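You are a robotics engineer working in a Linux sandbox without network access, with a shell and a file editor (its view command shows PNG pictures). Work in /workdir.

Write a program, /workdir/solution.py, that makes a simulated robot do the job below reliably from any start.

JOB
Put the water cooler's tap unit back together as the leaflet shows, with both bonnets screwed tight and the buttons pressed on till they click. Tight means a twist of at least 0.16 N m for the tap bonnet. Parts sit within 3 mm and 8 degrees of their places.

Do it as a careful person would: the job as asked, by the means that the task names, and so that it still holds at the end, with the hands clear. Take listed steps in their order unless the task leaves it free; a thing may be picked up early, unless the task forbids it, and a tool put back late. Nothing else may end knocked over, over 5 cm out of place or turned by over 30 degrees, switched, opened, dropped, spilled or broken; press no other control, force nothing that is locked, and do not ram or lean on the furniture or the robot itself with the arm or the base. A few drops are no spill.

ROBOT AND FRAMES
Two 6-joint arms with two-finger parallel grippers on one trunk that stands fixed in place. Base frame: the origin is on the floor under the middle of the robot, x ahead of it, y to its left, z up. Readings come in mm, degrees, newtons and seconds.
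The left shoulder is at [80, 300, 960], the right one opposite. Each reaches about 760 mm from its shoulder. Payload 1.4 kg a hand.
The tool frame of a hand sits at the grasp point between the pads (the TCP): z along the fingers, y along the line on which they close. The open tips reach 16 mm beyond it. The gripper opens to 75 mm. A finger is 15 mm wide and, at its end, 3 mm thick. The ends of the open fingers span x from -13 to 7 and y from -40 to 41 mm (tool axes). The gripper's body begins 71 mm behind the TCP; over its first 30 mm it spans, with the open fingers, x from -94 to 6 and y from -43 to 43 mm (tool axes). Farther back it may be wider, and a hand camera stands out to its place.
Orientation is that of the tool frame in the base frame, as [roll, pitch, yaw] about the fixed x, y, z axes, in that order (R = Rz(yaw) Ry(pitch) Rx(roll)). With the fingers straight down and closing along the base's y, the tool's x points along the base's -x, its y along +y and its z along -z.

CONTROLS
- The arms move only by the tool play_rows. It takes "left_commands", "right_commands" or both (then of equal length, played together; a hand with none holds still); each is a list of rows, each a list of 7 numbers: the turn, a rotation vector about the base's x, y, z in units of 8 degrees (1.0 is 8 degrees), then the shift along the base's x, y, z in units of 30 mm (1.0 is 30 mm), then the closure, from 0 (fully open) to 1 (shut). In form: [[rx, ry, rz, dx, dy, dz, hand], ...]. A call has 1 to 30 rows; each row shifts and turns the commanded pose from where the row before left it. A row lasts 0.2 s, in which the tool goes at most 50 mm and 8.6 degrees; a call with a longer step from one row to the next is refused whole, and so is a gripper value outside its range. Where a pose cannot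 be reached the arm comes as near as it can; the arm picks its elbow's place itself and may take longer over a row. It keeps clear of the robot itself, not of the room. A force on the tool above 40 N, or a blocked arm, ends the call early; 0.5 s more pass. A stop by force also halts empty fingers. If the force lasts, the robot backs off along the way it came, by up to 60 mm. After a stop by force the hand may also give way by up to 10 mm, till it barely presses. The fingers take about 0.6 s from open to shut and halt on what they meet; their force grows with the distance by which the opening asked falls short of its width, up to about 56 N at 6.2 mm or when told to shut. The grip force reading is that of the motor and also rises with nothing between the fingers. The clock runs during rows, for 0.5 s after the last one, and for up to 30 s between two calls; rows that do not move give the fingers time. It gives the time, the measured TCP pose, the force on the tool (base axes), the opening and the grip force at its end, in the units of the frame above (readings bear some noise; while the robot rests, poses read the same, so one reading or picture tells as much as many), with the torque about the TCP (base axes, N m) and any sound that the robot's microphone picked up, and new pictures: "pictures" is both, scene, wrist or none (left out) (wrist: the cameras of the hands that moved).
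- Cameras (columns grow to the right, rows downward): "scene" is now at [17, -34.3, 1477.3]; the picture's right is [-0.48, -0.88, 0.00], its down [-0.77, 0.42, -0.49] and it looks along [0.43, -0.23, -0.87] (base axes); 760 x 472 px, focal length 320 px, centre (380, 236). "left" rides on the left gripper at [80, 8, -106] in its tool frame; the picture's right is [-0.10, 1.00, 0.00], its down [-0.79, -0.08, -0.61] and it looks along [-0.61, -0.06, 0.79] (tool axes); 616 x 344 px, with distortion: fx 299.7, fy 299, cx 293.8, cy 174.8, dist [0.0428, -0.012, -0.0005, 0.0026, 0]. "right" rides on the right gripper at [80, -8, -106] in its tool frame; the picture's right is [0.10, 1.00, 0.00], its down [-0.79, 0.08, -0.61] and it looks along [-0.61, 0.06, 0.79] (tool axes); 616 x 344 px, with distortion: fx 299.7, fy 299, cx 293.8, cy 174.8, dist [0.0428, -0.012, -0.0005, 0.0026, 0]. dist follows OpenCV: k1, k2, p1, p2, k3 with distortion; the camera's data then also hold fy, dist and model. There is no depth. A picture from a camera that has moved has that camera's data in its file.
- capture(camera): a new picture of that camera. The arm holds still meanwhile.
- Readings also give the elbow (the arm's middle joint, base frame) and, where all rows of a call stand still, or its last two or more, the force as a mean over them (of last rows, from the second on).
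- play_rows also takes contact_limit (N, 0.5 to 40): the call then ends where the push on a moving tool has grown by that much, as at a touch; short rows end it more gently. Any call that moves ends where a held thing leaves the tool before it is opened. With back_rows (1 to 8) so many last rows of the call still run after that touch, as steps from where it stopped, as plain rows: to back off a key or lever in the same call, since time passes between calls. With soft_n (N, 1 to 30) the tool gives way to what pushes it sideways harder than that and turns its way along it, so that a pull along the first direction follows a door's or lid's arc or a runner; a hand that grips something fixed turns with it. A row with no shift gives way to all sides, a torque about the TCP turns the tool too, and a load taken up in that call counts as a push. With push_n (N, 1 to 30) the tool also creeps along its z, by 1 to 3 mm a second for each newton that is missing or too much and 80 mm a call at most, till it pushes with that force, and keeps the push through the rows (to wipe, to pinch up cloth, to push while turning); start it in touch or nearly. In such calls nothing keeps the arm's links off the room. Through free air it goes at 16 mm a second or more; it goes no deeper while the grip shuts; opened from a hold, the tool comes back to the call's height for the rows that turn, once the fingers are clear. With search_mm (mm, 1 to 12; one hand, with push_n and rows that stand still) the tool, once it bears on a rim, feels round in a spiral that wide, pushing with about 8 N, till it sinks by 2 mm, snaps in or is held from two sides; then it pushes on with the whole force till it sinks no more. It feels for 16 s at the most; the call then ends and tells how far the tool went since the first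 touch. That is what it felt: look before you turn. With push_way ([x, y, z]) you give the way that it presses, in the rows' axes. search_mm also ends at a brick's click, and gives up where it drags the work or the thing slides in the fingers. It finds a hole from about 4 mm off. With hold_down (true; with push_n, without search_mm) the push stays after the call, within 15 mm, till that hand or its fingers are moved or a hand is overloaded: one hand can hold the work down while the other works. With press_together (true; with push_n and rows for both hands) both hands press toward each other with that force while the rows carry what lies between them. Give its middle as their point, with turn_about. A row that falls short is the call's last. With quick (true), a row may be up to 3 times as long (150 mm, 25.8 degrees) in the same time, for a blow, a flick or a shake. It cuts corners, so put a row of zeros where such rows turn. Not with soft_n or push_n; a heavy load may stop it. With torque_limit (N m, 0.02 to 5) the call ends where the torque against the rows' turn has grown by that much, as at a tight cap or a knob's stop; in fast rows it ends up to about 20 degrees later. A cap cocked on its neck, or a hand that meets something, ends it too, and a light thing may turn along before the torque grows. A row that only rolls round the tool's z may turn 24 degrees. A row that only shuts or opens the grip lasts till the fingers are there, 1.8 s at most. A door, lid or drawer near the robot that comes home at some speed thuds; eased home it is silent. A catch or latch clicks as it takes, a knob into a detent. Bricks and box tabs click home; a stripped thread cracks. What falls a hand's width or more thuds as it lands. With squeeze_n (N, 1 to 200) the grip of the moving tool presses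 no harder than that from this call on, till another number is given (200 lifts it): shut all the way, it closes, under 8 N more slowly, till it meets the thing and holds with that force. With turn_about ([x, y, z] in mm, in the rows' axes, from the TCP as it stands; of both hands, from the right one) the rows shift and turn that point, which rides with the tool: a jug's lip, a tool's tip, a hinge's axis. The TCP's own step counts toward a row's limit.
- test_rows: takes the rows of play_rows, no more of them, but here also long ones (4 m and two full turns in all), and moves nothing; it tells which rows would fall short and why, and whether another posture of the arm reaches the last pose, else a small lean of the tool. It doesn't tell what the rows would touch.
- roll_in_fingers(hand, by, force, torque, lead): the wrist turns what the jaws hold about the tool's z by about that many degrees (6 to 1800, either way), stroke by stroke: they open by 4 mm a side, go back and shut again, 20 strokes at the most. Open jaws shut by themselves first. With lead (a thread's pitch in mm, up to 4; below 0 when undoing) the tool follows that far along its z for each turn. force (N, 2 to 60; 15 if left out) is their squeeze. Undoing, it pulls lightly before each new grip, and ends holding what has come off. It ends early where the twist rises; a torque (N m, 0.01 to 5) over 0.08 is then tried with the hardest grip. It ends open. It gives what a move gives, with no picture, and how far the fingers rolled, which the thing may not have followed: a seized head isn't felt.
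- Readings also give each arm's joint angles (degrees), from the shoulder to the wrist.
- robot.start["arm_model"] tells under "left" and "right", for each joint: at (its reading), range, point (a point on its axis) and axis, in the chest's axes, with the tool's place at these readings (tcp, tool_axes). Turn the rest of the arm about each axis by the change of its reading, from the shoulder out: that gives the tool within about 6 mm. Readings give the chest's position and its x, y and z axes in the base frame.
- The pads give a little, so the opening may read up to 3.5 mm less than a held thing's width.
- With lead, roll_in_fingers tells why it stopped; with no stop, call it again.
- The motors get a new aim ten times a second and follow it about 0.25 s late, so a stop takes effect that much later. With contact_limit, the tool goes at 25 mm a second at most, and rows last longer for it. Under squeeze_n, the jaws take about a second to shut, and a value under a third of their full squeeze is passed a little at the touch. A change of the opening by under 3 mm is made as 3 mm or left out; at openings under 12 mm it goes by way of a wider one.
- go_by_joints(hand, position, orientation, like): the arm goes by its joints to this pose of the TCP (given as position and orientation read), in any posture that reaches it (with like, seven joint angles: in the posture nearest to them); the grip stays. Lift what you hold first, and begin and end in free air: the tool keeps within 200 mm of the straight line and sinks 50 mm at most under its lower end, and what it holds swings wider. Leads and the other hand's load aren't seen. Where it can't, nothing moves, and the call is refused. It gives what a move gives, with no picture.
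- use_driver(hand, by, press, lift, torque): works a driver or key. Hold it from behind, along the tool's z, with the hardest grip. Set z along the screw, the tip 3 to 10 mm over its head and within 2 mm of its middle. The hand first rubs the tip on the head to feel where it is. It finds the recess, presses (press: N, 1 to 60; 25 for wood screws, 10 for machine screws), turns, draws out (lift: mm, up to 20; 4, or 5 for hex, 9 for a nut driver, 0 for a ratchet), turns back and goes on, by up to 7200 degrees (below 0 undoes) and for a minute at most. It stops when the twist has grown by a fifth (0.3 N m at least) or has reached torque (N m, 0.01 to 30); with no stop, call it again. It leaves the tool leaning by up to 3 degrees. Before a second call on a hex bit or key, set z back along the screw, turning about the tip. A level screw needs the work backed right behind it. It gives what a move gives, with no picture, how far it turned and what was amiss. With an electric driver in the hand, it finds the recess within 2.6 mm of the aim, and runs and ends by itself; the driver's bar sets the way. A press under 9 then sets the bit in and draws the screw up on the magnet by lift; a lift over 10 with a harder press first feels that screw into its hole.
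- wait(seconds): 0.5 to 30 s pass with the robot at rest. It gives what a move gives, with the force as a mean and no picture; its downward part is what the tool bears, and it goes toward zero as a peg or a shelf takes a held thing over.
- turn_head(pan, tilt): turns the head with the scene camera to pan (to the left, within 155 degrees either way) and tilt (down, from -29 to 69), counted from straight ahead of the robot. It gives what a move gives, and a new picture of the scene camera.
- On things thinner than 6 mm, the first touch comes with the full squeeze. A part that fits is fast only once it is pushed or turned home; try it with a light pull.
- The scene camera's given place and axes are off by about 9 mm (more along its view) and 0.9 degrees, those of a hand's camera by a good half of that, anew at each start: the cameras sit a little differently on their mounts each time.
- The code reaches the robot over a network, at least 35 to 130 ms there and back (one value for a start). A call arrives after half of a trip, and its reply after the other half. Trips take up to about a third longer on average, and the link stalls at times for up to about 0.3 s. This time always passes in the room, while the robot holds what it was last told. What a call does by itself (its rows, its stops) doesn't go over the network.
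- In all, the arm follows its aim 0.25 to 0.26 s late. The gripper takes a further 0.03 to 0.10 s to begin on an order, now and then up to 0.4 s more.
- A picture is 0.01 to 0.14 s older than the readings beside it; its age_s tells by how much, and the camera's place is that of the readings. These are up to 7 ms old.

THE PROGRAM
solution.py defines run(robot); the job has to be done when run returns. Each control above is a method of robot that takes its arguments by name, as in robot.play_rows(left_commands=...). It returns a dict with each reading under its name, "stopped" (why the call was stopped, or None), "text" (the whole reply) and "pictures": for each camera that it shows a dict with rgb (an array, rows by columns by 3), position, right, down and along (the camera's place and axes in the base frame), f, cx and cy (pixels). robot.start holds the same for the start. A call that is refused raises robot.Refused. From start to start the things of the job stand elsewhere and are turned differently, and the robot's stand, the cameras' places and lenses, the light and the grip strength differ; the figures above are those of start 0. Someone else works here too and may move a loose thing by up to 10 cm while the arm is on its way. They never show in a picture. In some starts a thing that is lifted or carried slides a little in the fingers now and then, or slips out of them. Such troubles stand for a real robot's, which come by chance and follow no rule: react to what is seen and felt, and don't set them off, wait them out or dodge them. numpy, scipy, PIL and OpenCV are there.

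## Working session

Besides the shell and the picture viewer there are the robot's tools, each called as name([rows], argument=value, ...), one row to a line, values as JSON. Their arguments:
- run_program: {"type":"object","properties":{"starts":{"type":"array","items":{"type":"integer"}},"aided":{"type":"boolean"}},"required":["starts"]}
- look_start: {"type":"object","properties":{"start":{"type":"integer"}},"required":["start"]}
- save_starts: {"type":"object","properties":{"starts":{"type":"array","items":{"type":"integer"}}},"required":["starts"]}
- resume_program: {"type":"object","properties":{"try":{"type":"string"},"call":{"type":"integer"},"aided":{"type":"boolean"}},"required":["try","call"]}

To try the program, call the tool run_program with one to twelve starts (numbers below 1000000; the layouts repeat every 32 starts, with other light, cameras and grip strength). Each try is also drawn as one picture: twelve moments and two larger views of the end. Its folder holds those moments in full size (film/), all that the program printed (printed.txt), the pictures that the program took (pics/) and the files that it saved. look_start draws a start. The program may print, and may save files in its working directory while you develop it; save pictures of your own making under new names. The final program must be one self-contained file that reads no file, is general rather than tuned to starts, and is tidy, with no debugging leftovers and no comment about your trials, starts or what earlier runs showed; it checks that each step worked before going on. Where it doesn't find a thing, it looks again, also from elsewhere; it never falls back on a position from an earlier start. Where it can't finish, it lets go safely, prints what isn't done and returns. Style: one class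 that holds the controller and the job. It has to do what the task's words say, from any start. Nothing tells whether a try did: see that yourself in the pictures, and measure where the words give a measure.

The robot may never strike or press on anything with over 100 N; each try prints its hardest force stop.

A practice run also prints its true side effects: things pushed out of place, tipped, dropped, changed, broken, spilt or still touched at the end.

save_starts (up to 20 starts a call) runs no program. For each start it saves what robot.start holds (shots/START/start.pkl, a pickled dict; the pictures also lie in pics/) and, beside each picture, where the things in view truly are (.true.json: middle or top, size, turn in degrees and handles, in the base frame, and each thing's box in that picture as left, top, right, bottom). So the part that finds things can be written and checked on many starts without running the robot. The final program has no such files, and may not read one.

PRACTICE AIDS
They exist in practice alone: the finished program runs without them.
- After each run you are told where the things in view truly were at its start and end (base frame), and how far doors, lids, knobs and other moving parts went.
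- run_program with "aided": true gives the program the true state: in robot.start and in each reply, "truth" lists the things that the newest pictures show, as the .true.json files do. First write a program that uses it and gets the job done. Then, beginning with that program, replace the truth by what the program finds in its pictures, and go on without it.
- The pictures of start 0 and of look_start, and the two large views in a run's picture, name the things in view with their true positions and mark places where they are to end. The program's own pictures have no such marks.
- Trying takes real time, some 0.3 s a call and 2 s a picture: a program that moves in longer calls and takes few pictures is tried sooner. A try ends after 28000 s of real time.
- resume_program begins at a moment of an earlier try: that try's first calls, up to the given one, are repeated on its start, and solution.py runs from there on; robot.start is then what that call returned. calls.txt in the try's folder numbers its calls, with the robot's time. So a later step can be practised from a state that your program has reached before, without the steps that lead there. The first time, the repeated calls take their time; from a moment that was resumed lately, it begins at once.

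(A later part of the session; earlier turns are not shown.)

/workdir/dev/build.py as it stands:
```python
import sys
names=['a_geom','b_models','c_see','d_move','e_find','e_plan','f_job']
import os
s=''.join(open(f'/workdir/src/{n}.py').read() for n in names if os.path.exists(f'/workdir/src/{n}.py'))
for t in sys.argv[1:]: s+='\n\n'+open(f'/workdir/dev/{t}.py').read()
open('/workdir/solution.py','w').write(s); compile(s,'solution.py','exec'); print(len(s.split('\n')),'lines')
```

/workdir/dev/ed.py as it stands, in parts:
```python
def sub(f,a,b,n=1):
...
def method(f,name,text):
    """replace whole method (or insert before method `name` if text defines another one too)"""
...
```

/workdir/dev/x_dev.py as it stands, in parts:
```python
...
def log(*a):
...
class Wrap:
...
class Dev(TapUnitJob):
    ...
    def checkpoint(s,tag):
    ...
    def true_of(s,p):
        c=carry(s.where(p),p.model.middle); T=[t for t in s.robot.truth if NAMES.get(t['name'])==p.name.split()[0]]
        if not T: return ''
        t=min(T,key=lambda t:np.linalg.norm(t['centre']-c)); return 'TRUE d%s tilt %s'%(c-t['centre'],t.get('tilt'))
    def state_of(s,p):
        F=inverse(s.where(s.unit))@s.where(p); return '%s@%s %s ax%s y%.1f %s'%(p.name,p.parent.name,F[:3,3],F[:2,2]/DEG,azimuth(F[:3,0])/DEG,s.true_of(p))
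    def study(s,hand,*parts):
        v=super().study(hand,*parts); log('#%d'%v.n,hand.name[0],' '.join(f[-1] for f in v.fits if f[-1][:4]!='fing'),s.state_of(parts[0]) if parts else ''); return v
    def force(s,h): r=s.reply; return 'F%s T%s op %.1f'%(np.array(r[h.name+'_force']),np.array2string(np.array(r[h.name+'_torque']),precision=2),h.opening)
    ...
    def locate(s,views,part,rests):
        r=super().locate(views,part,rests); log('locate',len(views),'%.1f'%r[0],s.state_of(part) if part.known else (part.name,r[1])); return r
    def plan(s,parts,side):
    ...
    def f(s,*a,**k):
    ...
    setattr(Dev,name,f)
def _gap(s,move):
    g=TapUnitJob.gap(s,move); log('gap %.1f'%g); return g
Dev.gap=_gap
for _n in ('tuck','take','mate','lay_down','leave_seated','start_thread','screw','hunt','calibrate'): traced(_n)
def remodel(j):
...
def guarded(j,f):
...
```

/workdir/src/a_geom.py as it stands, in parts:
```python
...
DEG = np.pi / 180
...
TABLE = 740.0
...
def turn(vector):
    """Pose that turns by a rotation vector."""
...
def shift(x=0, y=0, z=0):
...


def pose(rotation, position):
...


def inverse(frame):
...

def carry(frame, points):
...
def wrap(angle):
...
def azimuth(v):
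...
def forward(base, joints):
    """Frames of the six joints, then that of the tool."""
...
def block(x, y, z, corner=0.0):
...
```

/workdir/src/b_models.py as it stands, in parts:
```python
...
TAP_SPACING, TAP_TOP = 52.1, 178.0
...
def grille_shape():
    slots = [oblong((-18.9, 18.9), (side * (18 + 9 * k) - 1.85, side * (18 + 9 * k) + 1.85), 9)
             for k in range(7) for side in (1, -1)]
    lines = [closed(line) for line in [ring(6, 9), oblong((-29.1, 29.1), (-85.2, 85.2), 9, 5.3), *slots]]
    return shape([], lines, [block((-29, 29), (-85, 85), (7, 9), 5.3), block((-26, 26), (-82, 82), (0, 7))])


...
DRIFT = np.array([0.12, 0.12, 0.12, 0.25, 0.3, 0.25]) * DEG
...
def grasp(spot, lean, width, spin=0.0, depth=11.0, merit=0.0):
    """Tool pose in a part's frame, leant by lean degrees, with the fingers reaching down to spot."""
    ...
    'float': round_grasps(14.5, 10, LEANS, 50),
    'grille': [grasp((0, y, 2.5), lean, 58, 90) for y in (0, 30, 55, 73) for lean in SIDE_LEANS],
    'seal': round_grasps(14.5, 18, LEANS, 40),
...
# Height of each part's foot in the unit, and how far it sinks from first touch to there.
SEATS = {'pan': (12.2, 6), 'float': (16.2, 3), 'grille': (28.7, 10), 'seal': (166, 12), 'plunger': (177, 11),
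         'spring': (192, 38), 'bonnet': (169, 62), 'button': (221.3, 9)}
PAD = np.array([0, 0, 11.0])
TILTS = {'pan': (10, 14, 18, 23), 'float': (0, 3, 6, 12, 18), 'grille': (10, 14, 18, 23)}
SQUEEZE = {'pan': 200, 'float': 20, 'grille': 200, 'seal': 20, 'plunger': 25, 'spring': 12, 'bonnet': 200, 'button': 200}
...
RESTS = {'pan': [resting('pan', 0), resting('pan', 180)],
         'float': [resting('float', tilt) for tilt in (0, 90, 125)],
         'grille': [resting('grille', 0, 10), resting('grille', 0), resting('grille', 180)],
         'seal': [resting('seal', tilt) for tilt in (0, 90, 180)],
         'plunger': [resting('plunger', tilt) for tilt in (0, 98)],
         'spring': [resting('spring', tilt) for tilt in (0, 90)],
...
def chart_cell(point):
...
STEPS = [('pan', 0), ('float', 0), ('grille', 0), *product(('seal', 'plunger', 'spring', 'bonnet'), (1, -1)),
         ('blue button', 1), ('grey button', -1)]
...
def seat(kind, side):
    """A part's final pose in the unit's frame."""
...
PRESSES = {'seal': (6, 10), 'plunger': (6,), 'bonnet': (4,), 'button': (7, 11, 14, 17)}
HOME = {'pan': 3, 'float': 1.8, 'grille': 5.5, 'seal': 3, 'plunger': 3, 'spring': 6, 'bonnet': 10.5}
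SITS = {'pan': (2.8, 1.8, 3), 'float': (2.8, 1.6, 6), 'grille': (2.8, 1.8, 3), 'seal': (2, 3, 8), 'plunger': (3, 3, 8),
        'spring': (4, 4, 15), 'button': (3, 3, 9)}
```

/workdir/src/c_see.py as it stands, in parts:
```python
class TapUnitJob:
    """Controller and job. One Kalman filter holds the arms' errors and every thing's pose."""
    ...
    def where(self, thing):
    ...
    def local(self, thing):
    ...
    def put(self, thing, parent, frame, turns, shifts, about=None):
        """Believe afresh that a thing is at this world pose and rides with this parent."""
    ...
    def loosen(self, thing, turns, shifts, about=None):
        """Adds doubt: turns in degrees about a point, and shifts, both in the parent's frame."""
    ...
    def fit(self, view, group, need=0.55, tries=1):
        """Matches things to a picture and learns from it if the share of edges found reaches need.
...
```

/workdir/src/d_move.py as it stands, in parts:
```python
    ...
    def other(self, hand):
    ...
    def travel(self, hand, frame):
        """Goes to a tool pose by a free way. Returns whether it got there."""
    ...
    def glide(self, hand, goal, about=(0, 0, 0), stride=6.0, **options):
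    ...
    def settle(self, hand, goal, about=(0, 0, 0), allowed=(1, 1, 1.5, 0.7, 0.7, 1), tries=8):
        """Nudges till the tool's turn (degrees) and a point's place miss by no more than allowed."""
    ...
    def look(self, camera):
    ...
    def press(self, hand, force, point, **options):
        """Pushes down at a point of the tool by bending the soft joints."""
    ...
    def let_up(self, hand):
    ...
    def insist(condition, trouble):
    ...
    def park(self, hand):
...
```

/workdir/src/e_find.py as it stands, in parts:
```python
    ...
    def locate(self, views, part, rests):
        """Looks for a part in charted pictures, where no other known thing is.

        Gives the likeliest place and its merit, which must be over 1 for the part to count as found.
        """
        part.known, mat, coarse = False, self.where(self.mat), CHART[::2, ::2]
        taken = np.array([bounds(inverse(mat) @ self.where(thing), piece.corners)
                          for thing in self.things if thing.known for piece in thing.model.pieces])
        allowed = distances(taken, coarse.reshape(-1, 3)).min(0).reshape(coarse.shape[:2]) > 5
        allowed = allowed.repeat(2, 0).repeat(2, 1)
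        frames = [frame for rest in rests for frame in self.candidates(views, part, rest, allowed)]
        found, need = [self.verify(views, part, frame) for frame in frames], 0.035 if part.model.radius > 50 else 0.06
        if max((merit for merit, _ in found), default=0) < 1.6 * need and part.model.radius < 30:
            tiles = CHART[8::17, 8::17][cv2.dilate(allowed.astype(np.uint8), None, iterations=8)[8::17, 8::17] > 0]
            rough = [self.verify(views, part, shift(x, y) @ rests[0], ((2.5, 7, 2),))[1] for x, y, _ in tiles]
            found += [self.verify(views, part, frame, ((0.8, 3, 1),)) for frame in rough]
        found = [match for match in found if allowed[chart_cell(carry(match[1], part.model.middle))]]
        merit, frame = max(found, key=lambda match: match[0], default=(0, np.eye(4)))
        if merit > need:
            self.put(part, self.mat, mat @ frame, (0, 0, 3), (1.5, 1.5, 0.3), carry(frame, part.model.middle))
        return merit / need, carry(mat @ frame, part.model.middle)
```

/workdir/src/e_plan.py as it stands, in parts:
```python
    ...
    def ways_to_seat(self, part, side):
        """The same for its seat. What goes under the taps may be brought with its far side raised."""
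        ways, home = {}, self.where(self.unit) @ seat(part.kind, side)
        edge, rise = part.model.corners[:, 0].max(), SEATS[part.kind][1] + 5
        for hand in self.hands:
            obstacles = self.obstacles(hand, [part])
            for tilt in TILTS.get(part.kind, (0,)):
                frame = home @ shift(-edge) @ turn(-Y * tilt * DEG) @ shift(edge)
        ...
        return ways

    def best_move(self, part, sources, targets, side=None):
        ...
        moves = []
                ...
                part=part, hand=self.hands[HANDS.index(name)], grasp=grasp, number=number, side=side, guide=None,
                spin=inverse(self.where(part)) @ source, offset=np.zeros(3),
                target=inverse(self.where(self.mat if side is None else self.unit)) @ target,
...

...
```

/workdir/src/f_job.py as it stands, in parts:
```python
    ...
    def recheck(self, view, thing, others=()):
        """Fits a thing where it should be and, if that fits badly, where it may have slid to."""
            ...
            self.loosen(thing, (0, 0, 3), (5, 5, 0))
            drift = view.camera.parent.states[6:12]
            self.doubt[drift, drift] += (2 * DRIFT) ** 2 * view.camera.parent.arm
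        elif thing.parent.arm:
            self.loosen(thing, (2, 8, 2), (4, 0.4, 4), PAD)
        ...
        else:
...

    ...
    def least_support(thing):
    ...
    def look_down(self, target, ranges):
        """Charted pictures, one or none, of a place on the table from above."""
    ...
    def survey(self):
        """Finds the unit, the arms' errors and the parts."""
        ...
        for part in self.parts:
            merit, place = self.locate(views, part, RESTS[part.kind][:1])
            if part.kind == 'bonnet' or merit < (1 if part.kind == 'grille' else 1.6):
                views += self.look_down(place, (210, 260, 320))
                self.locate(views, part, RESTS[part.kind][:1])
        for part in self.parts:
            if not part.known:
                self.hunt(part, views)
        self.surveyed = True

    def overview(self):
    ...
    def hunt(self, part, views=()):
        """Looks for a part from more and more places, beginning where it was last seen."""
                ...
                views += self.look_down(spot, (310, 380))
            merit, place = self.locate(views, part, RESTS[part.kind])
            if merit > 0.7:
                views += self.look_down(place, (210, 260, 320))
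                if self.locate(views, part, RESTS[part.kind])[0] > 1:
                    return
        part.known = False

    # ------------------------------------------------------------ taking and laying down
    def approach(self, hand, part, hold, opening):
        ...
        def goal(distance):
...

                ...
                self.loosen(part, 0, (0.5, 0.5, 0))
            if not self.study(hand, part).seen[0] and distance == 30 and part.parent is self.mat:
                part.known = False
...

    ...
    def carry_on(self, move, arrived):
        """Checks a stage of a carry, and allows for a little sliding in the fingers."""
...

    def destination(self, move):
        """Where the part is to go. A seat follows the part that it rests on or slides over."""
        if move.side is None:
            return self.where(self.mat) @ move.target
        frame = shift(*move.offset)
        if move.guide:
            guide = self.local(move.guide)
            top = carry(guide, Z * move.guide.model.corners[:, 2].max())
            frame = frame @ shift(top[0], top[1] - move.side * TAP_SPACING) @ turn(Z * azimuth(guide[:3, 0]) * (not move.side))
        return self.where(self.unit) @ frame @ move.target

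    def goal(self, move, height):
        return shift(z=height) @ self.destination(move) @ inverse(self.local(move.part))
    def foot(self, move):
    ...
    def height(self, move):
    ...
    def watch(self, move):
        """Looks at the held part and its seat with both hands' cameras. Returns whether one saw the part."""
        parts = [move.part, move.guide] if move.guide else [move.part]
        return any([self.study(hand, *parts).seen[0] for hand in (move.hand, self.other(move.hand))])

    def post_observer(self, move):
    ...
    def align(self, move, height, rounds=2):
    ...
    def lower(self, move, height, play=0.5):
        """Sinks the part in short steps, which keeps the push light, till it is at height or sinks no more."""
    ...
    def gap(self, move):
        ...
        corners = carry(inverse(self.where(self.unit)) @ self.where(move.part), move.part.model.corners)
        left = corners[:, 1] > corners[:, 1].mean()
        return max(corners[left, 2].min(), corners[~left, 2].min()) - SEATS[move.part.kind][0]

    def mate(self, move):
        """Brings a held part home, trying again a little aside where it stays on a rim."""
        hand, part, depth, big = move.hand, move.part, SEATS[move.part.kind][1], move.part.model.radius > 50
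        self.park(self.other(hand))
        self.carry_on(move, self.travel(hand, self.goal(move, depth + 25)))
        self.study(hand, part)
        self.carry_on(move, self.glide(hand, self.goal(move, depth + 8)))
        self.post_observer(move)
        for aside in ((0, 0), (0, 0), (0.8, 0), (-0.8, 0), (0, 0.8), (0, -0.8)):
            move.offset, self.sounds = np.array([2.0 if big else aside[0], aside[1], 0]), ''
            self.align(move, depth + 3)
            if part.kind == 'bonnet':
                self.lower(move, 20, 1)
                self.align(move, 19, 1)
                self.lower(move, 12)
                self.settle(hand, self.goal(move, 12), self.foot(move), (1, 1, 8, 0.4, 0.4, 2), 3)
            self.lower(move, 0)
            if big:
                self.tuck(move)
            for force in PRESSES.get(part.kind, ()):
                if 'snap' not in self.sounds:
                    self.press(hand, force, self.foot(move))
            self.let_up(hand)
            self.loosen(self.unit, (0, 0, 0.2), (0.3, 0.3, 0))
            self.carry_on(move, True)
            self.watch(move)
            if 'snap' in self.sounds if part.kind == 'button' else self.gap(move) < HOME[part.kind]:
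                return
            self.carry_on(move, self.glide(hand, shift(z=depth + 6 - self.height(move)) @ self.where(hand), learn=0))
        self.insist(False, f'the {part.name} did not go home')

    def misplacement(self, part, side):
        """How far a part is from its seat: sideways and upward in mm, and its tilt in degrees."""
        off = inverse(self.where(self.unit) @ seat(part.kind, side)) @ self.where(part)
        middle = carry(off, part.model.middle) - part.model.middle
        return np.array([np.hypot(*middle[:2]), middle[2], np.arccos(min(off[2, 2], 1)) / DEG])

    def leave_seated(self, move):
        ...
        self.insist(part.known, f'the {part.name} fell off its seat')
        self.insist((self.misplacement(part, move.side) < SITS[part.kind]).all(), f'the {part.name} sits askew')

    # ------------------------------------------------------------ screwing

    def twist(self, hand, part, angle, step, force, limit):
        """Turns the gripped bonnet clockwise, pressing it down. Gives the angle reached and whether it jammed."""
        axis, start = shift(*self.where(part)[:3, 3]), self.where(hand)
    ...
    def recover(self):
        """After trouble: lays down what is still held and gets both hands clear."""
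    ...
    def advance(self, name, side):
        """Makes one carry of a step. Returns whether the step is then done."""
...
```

View /tmp/a.png

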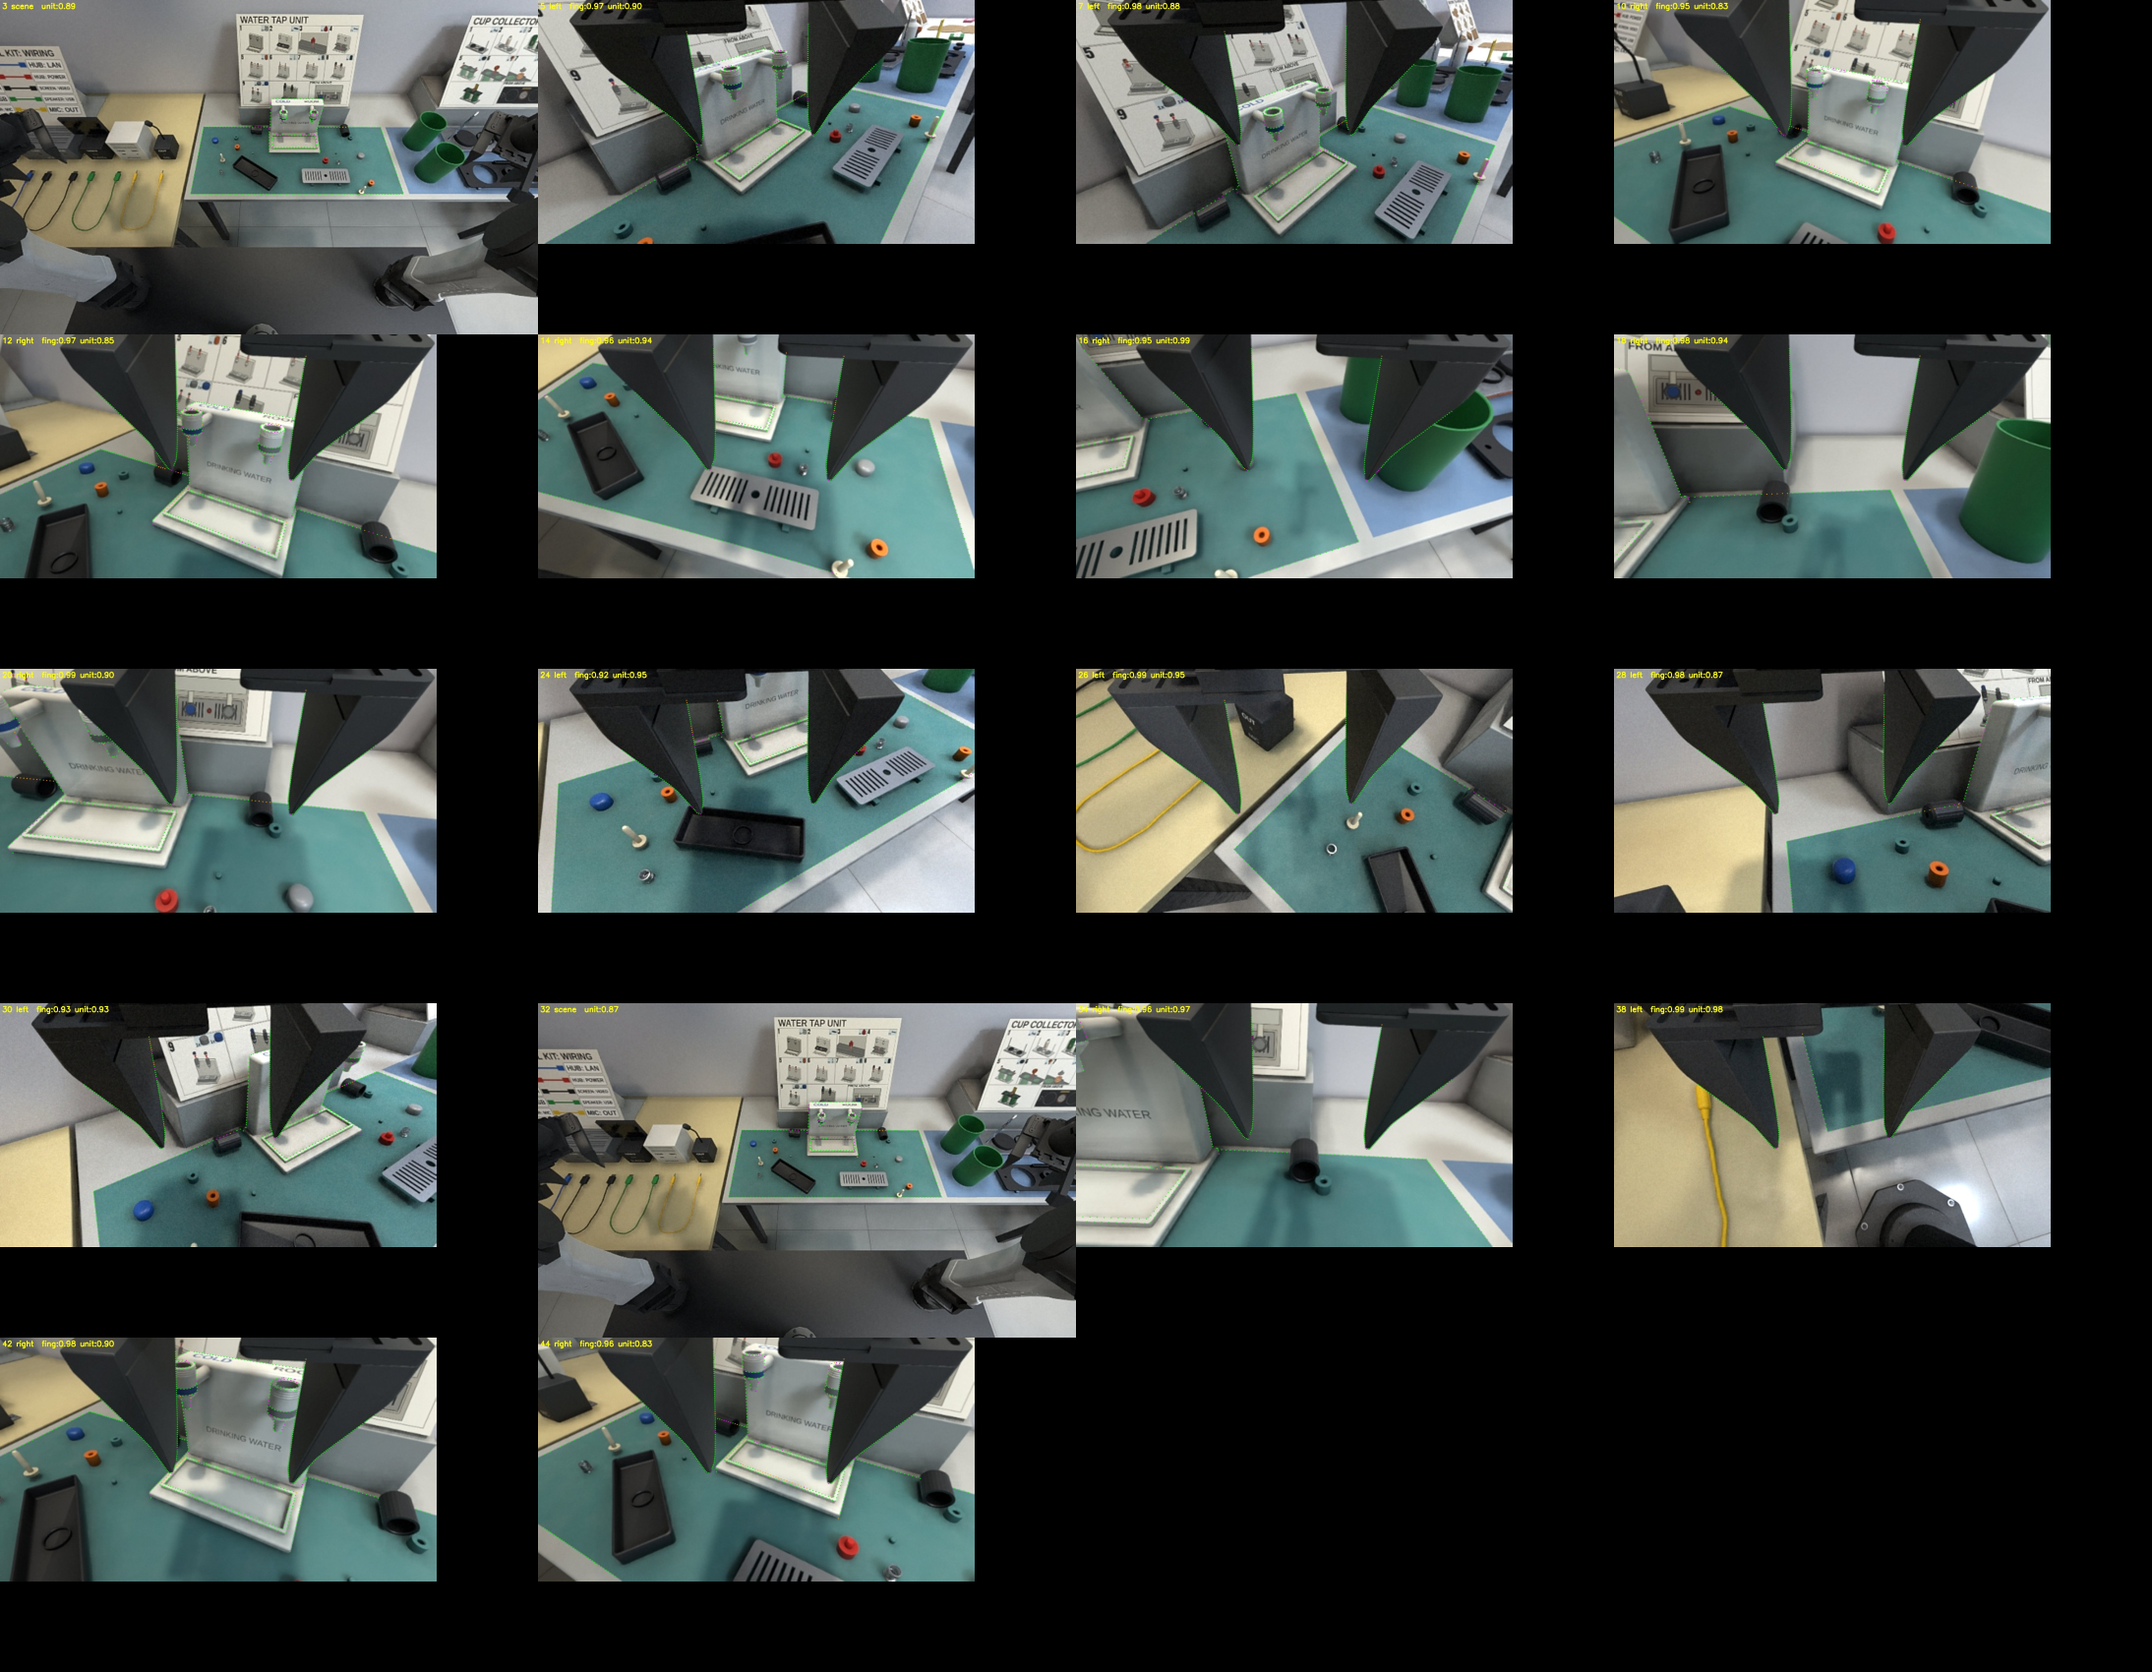

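```bash
cd /workdir; export OMP_NUM_THREADS=1; python3 - <<'E'
import sys; sys.path.insert(0,'dev')
from ed import *
sub('e_find','''        Gives the likeliest place and its merit, which must be over 1 for the part to count as found.
''','''        Gives the two likeliest poses, each after its merit, which is over 1 for a plain sighting.
''')
sub('e_find','''        found = [match for match in found if allowed[chart_cell(carry(match[1], part.model.middle))]]
        merit, frame = max(found, key=lambda match: match[0], default=(0, np.eye(4)))
        if merit > need:
            self.put(part, self.mat, mat @ frame, (0, 0, 3), (1.5, 1.5, 0.3), carry(frame, part.model.middle))
        return merit / need, carry(mat @ frame, part.model.middle)''','''        best = []
        for merit, frame in sorted(found, key=lambda match: -match[0]):
            cell = chart_cell(carry(frame, part.model.middle))
            if allowed[cell] and merit > 0.45 * need and len(best) < 2:
                best.append((merit / need, mat @ frame))
                cv2.circle(allowed.view(np.uint8), (int(cell[1]), int(cell[0])), 15, 0, -1)
        return best

    def lay(self, part, frame, turns, shifts):
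        """Believes that a part lies on the table at this pose."""
        middle = carry(inverse(self.where(self.mat)) @ frame, part.model.middle)
        self.put(part, self.mat, frame, (0, 0, turns), (shifts, shifts, 0.3), middle)

    def confirm(self, view, part, frame, rests):
        """Tries a part's ways of lying round a likely place on a fresh picture. Returns whether one fits."""
        spot, options = carry(frame, part.model.middle) * [1, 1, 0] + TABLE * Z, [frame]
        for rest in rests:
            yaws = range(0, 360, 30) if abs(rest[2, 2]) < 0.9 else (0,)
            options += [shift(*spot) @ turn(Z * yaw * DEG) @ rest for yaw in yaws if part.model.radius < 50]
        supports = []
        for option in options:
            self.lay(part, option, 10, 5)
            supports.append(self.fit(view, [part], np.inf))
        self.lay(part, options[np.argmax(supports)], 10, 5)
        need = self.least_support(part) + 0.18
        part.known = self.fit(view, [part], need, 3) >= need
        return part.known''')
method('f_job','study','''
    def study(self, hand, part=None, guide=None):
        """Takes a picture and places the camera by the unit and mat. The view tells whether the part was seen."""
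        view = self.look(hand.camera)
        if hand.opening > 4 and not hand.held:
            self.fit(view, hand.fingers)
        self.recheck(view, self.unit, [self.mat])
        view.seen = part is not None and self.recheck(view, part) >= self.least_support(part)
        if guide:
            self.fit(view, [guide], self.least_support(guide))
        return view
''')
sub('f_job','.seen[0]','.seen',0)
sub('f_job','''        parts = [move.part, move.guide] if move.guide else [move.part]
        return any([self.study(hand, *parts).seen for''','''        return any([self.study(hand, move.part, move.guide).seen for''')
sub('f_job','''            drift = view.camera.parent.states[6:12]
            self.doubt[drift, drift] += (2 * DRIFT) ** 2 * view.camera.parent.arm
''','''            if view.camera.parent.arm:
                drift = view.camera.parent.states[6:12]
                self.doubt[drift, drift] += (2 * DRIFT) ** 2
''')
sub('f_job','''            merit, place = self.locate(views, part, RESTS[part.kind][:1])
            if part.kind == 'bonnet' or merit < (1 if part.kind == 'grille' else 1.6):
                views += self.look_down(place, (210, 260, 320))
                self.locate(views, part, RESTS[part.kind][:1])
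        for part in self.parts:
            if not part.known:
                self.hunt(part, views)
        self.surveyed = True
''','''            found = self.locate(views, part, RESTS[part.kind][:1])
            if found and found[0][0] > 1.5 and part.kind != 'bonnet':
                self.lay(part, found[0][1], 3, 1.5)
            else:
                self.inspect(views, part, found, RESTS[part.kind][:1])
        for part in self.parts:
            if not part.known:
                self.hunt(part, views)
        self.surveyed = True

    def inspect(self, views, part, found, rests):
        """Looks closely at likely places of a part, and adds the pictures to the views."""
        for _, frame in found:
            close = [] if part.known else self.look_down(carry(frame, part.model.middle), (210, 260, 320))
            views += close
            if close:
                self.confirm(close[0], part, frame, rests)
''')
sub('f_job','''            merit, place = self.locate(views, part, RESTS[part.kind])
            if merit > 0.7:
                views += self.look_down(place, (210, 260, 320))
                if self.locate(views, part, RESTS[part.kind])[0] > 1:
                    return
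        part.known = False
''','''            self.inspect(views, part, self.locate(views, part, RESTS[part.kind]), RESTS[part.kind])
            if part.known:
                return
''')
# grille model, seats
sub('b_models',"[block((-29, 29), (-85, 85), (7, 9), 5.3), block((-26, 26), (-82, 82), (0, 7))]","[block((-29, 29), (-85, 85), (5, 9), 5.3), block((-25.3, 25.3), (-81.3, 81.3), (0, 5))]")
sub('b_models',"grasp((0, y, 2.5), lean, 58, 90)","grasp((0, y, 4.2), lean, 58, 90)")
sub('b_models',"'grille': (28.7, 10)","'grille': (31, 6)")
sub('b_models',"'grille': 5.5,","'grille': 3.8,")
sub('b_models',"TILTS = {'pan': (10, 14, 18, 23), 'float': (0, 3, 6, 12, 18), 'grille': (10, 14, 18, 23)}","TILTS = {'pan': (10, 14, 18, 23), 'float': (9, 13, 17), 'grille': (10, 14, 18, 23)}")
sub('e_plan',"edge, rise = part.model.corners[:, 0].max(), SEATS[part.kind][1] + 5","edge, rise = part.model.corners[part.model.corners[:, 2] < 1, 0].max(), SEATS[part.kind][1] + 5")
sub('e_plan',"offset=np.zeros(3)","aside=np.eye(4)")
method('f_job','destination','''
    def destination(self, move):
        """Where the part is to go. A seat follows the part that it rests on or slides over."""
        if move.side is None:
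            return self.where(self.mat) @ move.target
        frame = np.eye(4)
        if move.guide:
            guide = self.local(move.guide)
            top = carry(guide, Z * move.guide.model.corners[:, 2].max())
            frame = shift(top[0], top[1] - move.side * TAP_SPACING) @ turn(Z * azimuth(guide[:3, 0]) * (not move.side))
        return self.where(self.unit) @ frame @ move.aside @ move.target
''')
method('f_job','tuck','''
    def entry(self, move):
        """Offsets from its seat that a tilted tray part passes: in by one corner, along to the end, then forward.

        With its low edge against the rim it falls in squarely when let go.
        """
        if move.part.model.radius < 50:
            return [shift(1.2), shift(-3)]
        end = -1 if (move.target @ move.grasp.hold)[1, 3] > 0 else 1
        corner = shift(0, 85 * end, SEATS[move.part.kind][0])
        dip = corner @ turn(-X * end * 1.4 * DEG) @ inverse(corner)
        return [shift(2.5, -2 * end) @ dip, shift(2.5, 2.5 * end) @ dip, shift(2.5, end, -1), shift(-4.5, 0, -1)]
''')
method('f_job','mate','''
    def mate(self, move):
        """Brings a held part home, trying again a little aside where it stays on a rim."""
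        hand, part, depth = move.hand, move.part, SEATS[move.part.kind][1]
        first, *tucks = self.entry(move) if part.kind in TILTS else [np.eye(4)]
        move.aside = first
        self.park(self.other(hand))
        self.carry_on(move, self.travel(hand, self.goal(move, depth + 25)))
        self.study(hand, part)
        self.carry_on(move, self.glide(hand, self.goal(move, depth + 8)))
        self.post_observer(move)
        for aside in ((0, 0), (0, 0), (0.8, 0), (-0.8, 0), (0, 0.8), (0, -0.8)):
            move.aside, self.sounds = shift(*aside) @ first, ''
            self.align(move, depth + 3)
            if part.kind == 'bonnet':
                self.lower(move, 20, 1)
                self.align(move, 19, 1)
                self.lower(move, 12)
                self.settle(hand, self.goal(move, 12), self.foot(move), (1, 1, 8, 0.4, 0.4, 2), 3)
            self.lower(move, 0)
            for move.aside in tucks:
                self.glide(hand, self.goal(move, -1), self.foot(move), 2, learn=0)
            for force in PRESSES.get(part.kind, ()):
                if 'snap' not in self.sounds:
                    self.press(hand, force, self.foot(move))
            self.let_up(hand)
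            self.loosen(self.unit, (0, 0, 0.2), (0.3, 0.3, 0))
            if move.guide:
                self.loosen(move.guide, (0, 0, 0.2), (0.7, 0.7, 0) if tucks else 0.2)
            self.carry_on(move, True)
            self.watch(move)
            if self.is_home(move):
                return
            self.carry_on(move, self.glide(hand, shift(z=depth + 6 - self.height(move)) @ self.where(hand), learn=0))
        self.insist(False, f'the {part.name} did not go home')
''')
method('f_job','gap','''
    def is_home(self, move):
        """Whether a held part has clicked, or both its ends have sunk far enough over its seat."""
        part = move.part
        corners = carry(inverse(self.where(self.unit) @ seat(part.kind, move.side)) @ self.where(part), part.model.corners)
        left, low = corners[:, 1] > corners[:, 1].mean(), corners[:, 2] < corners[:, 2].min() + 6
        gap = max(corners[left, 2].min(), corners[~left, 2].min())
        return 'snap' in self.sounds if part.kind == 'button' else gap < HOME[part.kind] and self.misplacement(part, move.side)[0] < 10
'''.replace('''left, low = corners[:, 1] > corners[:, 1].mean(), corners[:, 2] < corners[:, 2].min() + 6''','left = corners[:, 1] > corners[:, 1].mean()'))
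sub('f_job','''        self.insist((self.misplacement(part, move.side) < SITS[part.kind]).all(), f'the {part.name} sits askew')
''','''        self.insist((self.misplacement(part, move.side) < SITS[part.kind]).all(), f'the {part.name} sits askew')
        if part.kind == 'pan':
            found = inverse(frame) @ self.where(part)
            level = shift(*found[:2, 3].clip(-1.5, 1.5)) @ turn(Z * wrap(2 * azimuth(found[:3, 0])) / 2)
            self.put(part, self.unit, frame @ level, (0, 0, 0.3), (0.6, 0.6, 0.1))
''')
# dev
sub('dev/x_dev',"""def _gap(s,move):
    g=TapUnitJob.gap(s,move); log('gap %.1f'%g); return g
Dev.gap=_gap
for _n in ('tuck','take',""","""def _home(s,move):
    part=move.part; r=TapUnitJob.is_home(s,move); c=carry(inverse(s.where(s.unit)@seat(part.kind,move.side))@s.where(part),part.model.corners); l=c[:,1]>c[:,1].mean()
    log('HOME' if r else 'NOTHOME','gaps %.1f %.1f'%(c[l,2].min(),c[~l,2].min()),s.state_of(move.guide) if move.guide else ''); return r
Dev.is_home=_home
def _confirm(s,view,part,frame,rests):
    r=TapUnitJob.confirm(s,view,part,frame,rests); log('confirm',r,sorted([f[-1][-4:] for f in view.fits if f[-1][:4]==part.name[:4]])[::-1][:6],s.state_of(part)); return r
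Dev.confirm=_confirm
for _n in ('take',""")
sub('dev/x_dev',"""    def study(s,hand,*parts):
        v=super().study(hand,*parts); log('#%d'%v.n,hand.name[0],' '.join(f[-1] for f in v.fits if f[-1][:4]!='fing'),s.state_of(parts[0]) if parts else ''); return v""","""    def study(s,hand,part=None,guide=None):
        v=super().study(hand,part,guide); log('#%d'%v.n,hand.name[0],' '.join(f[-1][:2]+f[-1][-3:] for f in v.fits if f[-1][:4]!='fing'),s.state_of(part) if part else ''); return v""")
sub('dev/x_dev',"log('locate',len(views),'%.1f'%r[0],s.state_of(part) if part.known else (part.name,r[1])); return r","log('locate',len(views),part.name,[(round(m,1),carry(f,part.model.middle).round().tolist()) for m,f in r]); return r")
sub('dev/x_dev',"return 'TRUE d%s tilt %s'%(c-t['centre'],t.get('tilt'))","return 'd%s t%s'%(c-t['centre'],t.get('tilt'))")
E
cat > dev/x_e1.py <<'E'
KEEP=True
def run(robot):
    j=Dev(Wrap(robot))
    def go():
        j.survey()
        for name,side in STEPS[:NSTEPS]:
            j.note=name; j.checkpoint(name.split()[0]+str(side))
            for k in range(4):
                try:
                    j.recover()
                    if j.advance(name,side): break
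                except RuntimeError as e: print(e)
            else: break
        j.checkpoint('end')
    guarded(j,go)
NSTEPS=9
E
python3 dev/build.py x_dev x_e1
```

```text
1948 lines
```

run_program(starts=[0,8,31], aided=true)

```text
start 0: the program ran to its end; ended at 986 s after 628 calls; force stops 0; side effects: none; picture: runs/025_start0/film.png
truly, at the start (base frame, mm): tap seal middle [565.0, 106.0, 751.0], turned -132.0 degrees; tap plunger middle [505.0, 157.0, 766.0], turned -169.0 degrees; tap spring middle [456.0, 158.0, 748.0], turned -100.0 degrees; tap seal middle [406.0, -385.0, 751.0], turned 129.0 degrees; tap plunger middle [372.0, -343.0, 766.0], turned 73.0 degrees; tap spring middle [500.0, -284.0, 748.0], turned -3.0 degrees; drip pan middle [452.0, 33.0, 752.0], turned 54.0 degrees; drip float middle [507.0, -236.0, 752.0], turned 45.0 degrees; drip grille middle [435.0, -225.0, 755.0], turned -90.0 degrees; tap bonnet middle [652.0, 32.0, 757.0], turned -96.0 degrees; blue tap button middle [605.0, 199.0, 748.0], turned -157.0 degrees; tap bonnet middle [651.0, -333.0, 757.0], turned -178.0 degrees; grey tap button middle [530.0, -377.0, 748.0], turned 10.0 degrees; yellow lead middle [318.0, 425.0, 743.0]; yellow plug middle [439.0, 377.0, 745.0], turned -90.0 degrees; cup tube middle [458.0, -615.0, 805.0], turned -90.0 degrees
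truly, at the end (base frame, mm): tap seal middle [593.0, -172.0, 917.0], turned -169.0 degrees; tap plunger middle [593.0, -172.0, 943.0], turned 160.0 degrees; tap spring middle [593.0, -67.0, 940.0], turned -129.0 degrees; tap seal middle [593.0, -67.0, 917.0], turned 127.0 degrees; tap plunger middle [594.0, -68.0, 943.0], turned 113.0 degrees; tap spring middle [593.0, -172.0, 940.0], turned 8.0 degrees; drip pan middle [593.0, -119.0, 764.0], turned 90.0 degrees; drip grille middle [592.0, -120.0, 775.0], turned 90.0 degrees; tap bonnet middle [652.0, 32.0, 757.0], turned -96.0 degrees; blue tap button middle [605.0, 199.0, 748.0], turned -157.0 degrees; tap bonnet middle [651.0, -333.0, 757.0], turned -178.0 degrees; grey tap button middle [530.0, -377.0, 748.0], turned 10.0 degrees; cooler tap unit middle [610.0, -120.0, 829.0], turned -90.0 degrees; tap unit leaflet middle [794.0, -120.0, 973.0], turned -90.0 degrees
the way with the spring is blocked
the way with the spring is blocked
calls 628 cpu 83

start 8: the program ran to its end; ended at 436 s after 320 calls; force stops 0; side effects: ct grille is still touched; picture: runs/025_start8/film.png
truly, at the start (base frame, mm): tap seal middle [574.0, 257.0, 751.0], turned -32.0 degrees; tap plunger middle [389.0, 208.0, 766.0], turned -66.0 degrees; tap spring middle [399.0, 27.0, 748.0], turned 65.0 degrees; tap seal middle [337.0, -266.0, 751.0], turned -172.0 degrees; tap plunger middle [397.0, -194.0, 766.0], turned -122.0 degrees; tap spring middle [435.0, 110.0, 748.0], turned 180.0 degrees; drip pan middle [301.0, 89.0, 752.0], turned -91.0 degrees; drip float middle [402.0, -333.0, 752.0], turned 91.0 degrees; drip grille middle [335.0, -125.0, 755.0], turned -90.0 degrees; tap bonnet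 middle [348.0, 306.0, 757.0], turned -101.0 degrees; blue tap button middle [501.0, 251.0, 748.0], turned 72.0 degrees; tap bonnet middle [480.0, -240.0, 757.0], turned -137.0 degrees; grey tap button middle [408.0, -121.0, 748.0], turned 159.0 degrees; cooler tap unit middle [510.0, -20.0, 829.0], turned -90.0 degrees; yellow plug middle [339.0, 477.0, 745.0], turned -90.0 degrees; tap unit leaflet middle [690.0, -16.0, 973.0], turned -90.0 degrees
truly, at the end (base frame, mm): tap plunger middle [389.0, 208.0, 766.0], turned -66.0 degrees; tap spring middle [399.0, 27.0, 748.0], turned 65.0 degrees; tap seal middle [337.0, -266.0, 751.0], turned -172.0 degrees; tap plunger middle [397.0, -194.0, 766.0], turned -122.0 degrees; drip pan middle [493.0, -19.0, 764.0], turned -90.0 degrees; drip float middle [492.0, -19.0, 768.0], turned 80.0 degrees; drip grille middle [489.0, -6.0, 863.0], turned -91.0 degrees; tap bonnet middle [348.0, 306.0, 757.0], turned -101.0 degrees; blue tap button middle [501.0, 251.0, 748.0], turned 72.0 degrees; tap bonnet middle [480.0, -240.0, 757.0], turned -137.0 degrees; grey tap button middle [408.0, -121.0, 748.0], turned 159.0 degrees; cooler tap unit middle [510.0, -20.0, 829.0], turned -90.0 degrees; tap unit leaflet middle [690.0, -16.0, 973.0], turned -90.0 degrees; yellow plug middle [339.0, 477.0, 745.0], turned -90.0 degrees; cup tube middle [502.0, -515.0, 805.0], turned -90.0 degrees
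the grille did not go home
found no place to lay the grille down
found no place to lay the grille down
found no place to lay the grille down
calls 320 cpu 46

start 31: the program ran to its end; ended at 1292 s after 890 calls; force stops 0; side effects: none; picture: runs/025_start31/film.png
truly, at the start (base frame, mm): tap seal middle [446.0, -135.0, 751.0], turned -152.0 degrees; tap plunger middle [411.0, 117.0, 766.0], turned 0.0 degrees; tap spring middle [324.0, 67.0, 748.0], turned 21.0 degrees; tap seal middle [582.0, -490.0, 751.0], turned -151.0 degrees; tap plunger middle [626.0, -335.0, 766.0], turned -118.0 degrees; tap spring middle [479.0, -362.0, 748.0], turned -1.0 degrees; drip pan middle [398.0, -3.0, 752.0], turned -88.0 degrees; drip float middle [355.0, -364.0, 752.0], turned 93.0 degrees; drip grille middle [385.0, -225.0, 755.0], turned -90.0 degrees; tap bonnet middle [552.0, 81.0, 757.0], turned -112.0 degrees; blue tap button middle [558.0, 12.0, 748.0], turned -86.0 degrees; tap bonnet middle [550.0, -322.0, 757.0], turned 92.0 degrees; grey tap button middle [408.0, -346.0, 748.0], turned 80.0 degrees; yellow plug middle [389.0, 377.0, 745.0], turned -90.0 degrees; yellow lead middle [268.0, 425.0, 743.0]; yellow plug middle [389.0, 473.0, 745.0], turned -90.0 degrees
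truly, at the end (base frame, mm): tap seal middle [543.0, -68.0, 917.0], turned -148.0 degrees; tap plunger middle [543.0, -68.0, 943.0], turned -9.0 degrees; tap spring middle [544.0, -68.0, 940.0], turned 21.0 degrees; tap seal middle [543.0, -172.0, 917.0], turned -132.0 degrees; tap plunger middle [543.0, -172.0, 943.0], turned -121.0 degrees; tap spring middle [543.0, -173.0, 940.0], turned 18.0 degrees; drip pan middle [542.0, -120.0, 764.0], turned -90.0 degrees; drip grille middle [542.0, -119.0, 775.0], turned 90.0 degrees; tap bonnet middle [552.0, 81.0, 757.0], turned -112.0 degrees; blue tap button middle [558.0, 12.0, 748.0], turned -86.0 degrees; tap bonnet middle [550.0, -322.0, 757.0], turned 92.0 degrees; grey tap button middle [408.0, -346.0, 748.0], turned 80.0 degrees; cooler tap unit middle [560.0, -120.0, 829.0], turned -90.0 degrees; tap unit leaflet middle [746.0, -128.0, 973.0], turned -91.0 degrees
the pan sits askew
the float did not go home
the seal sits askew
the seal sits askew
calls 890 cpu 94
```

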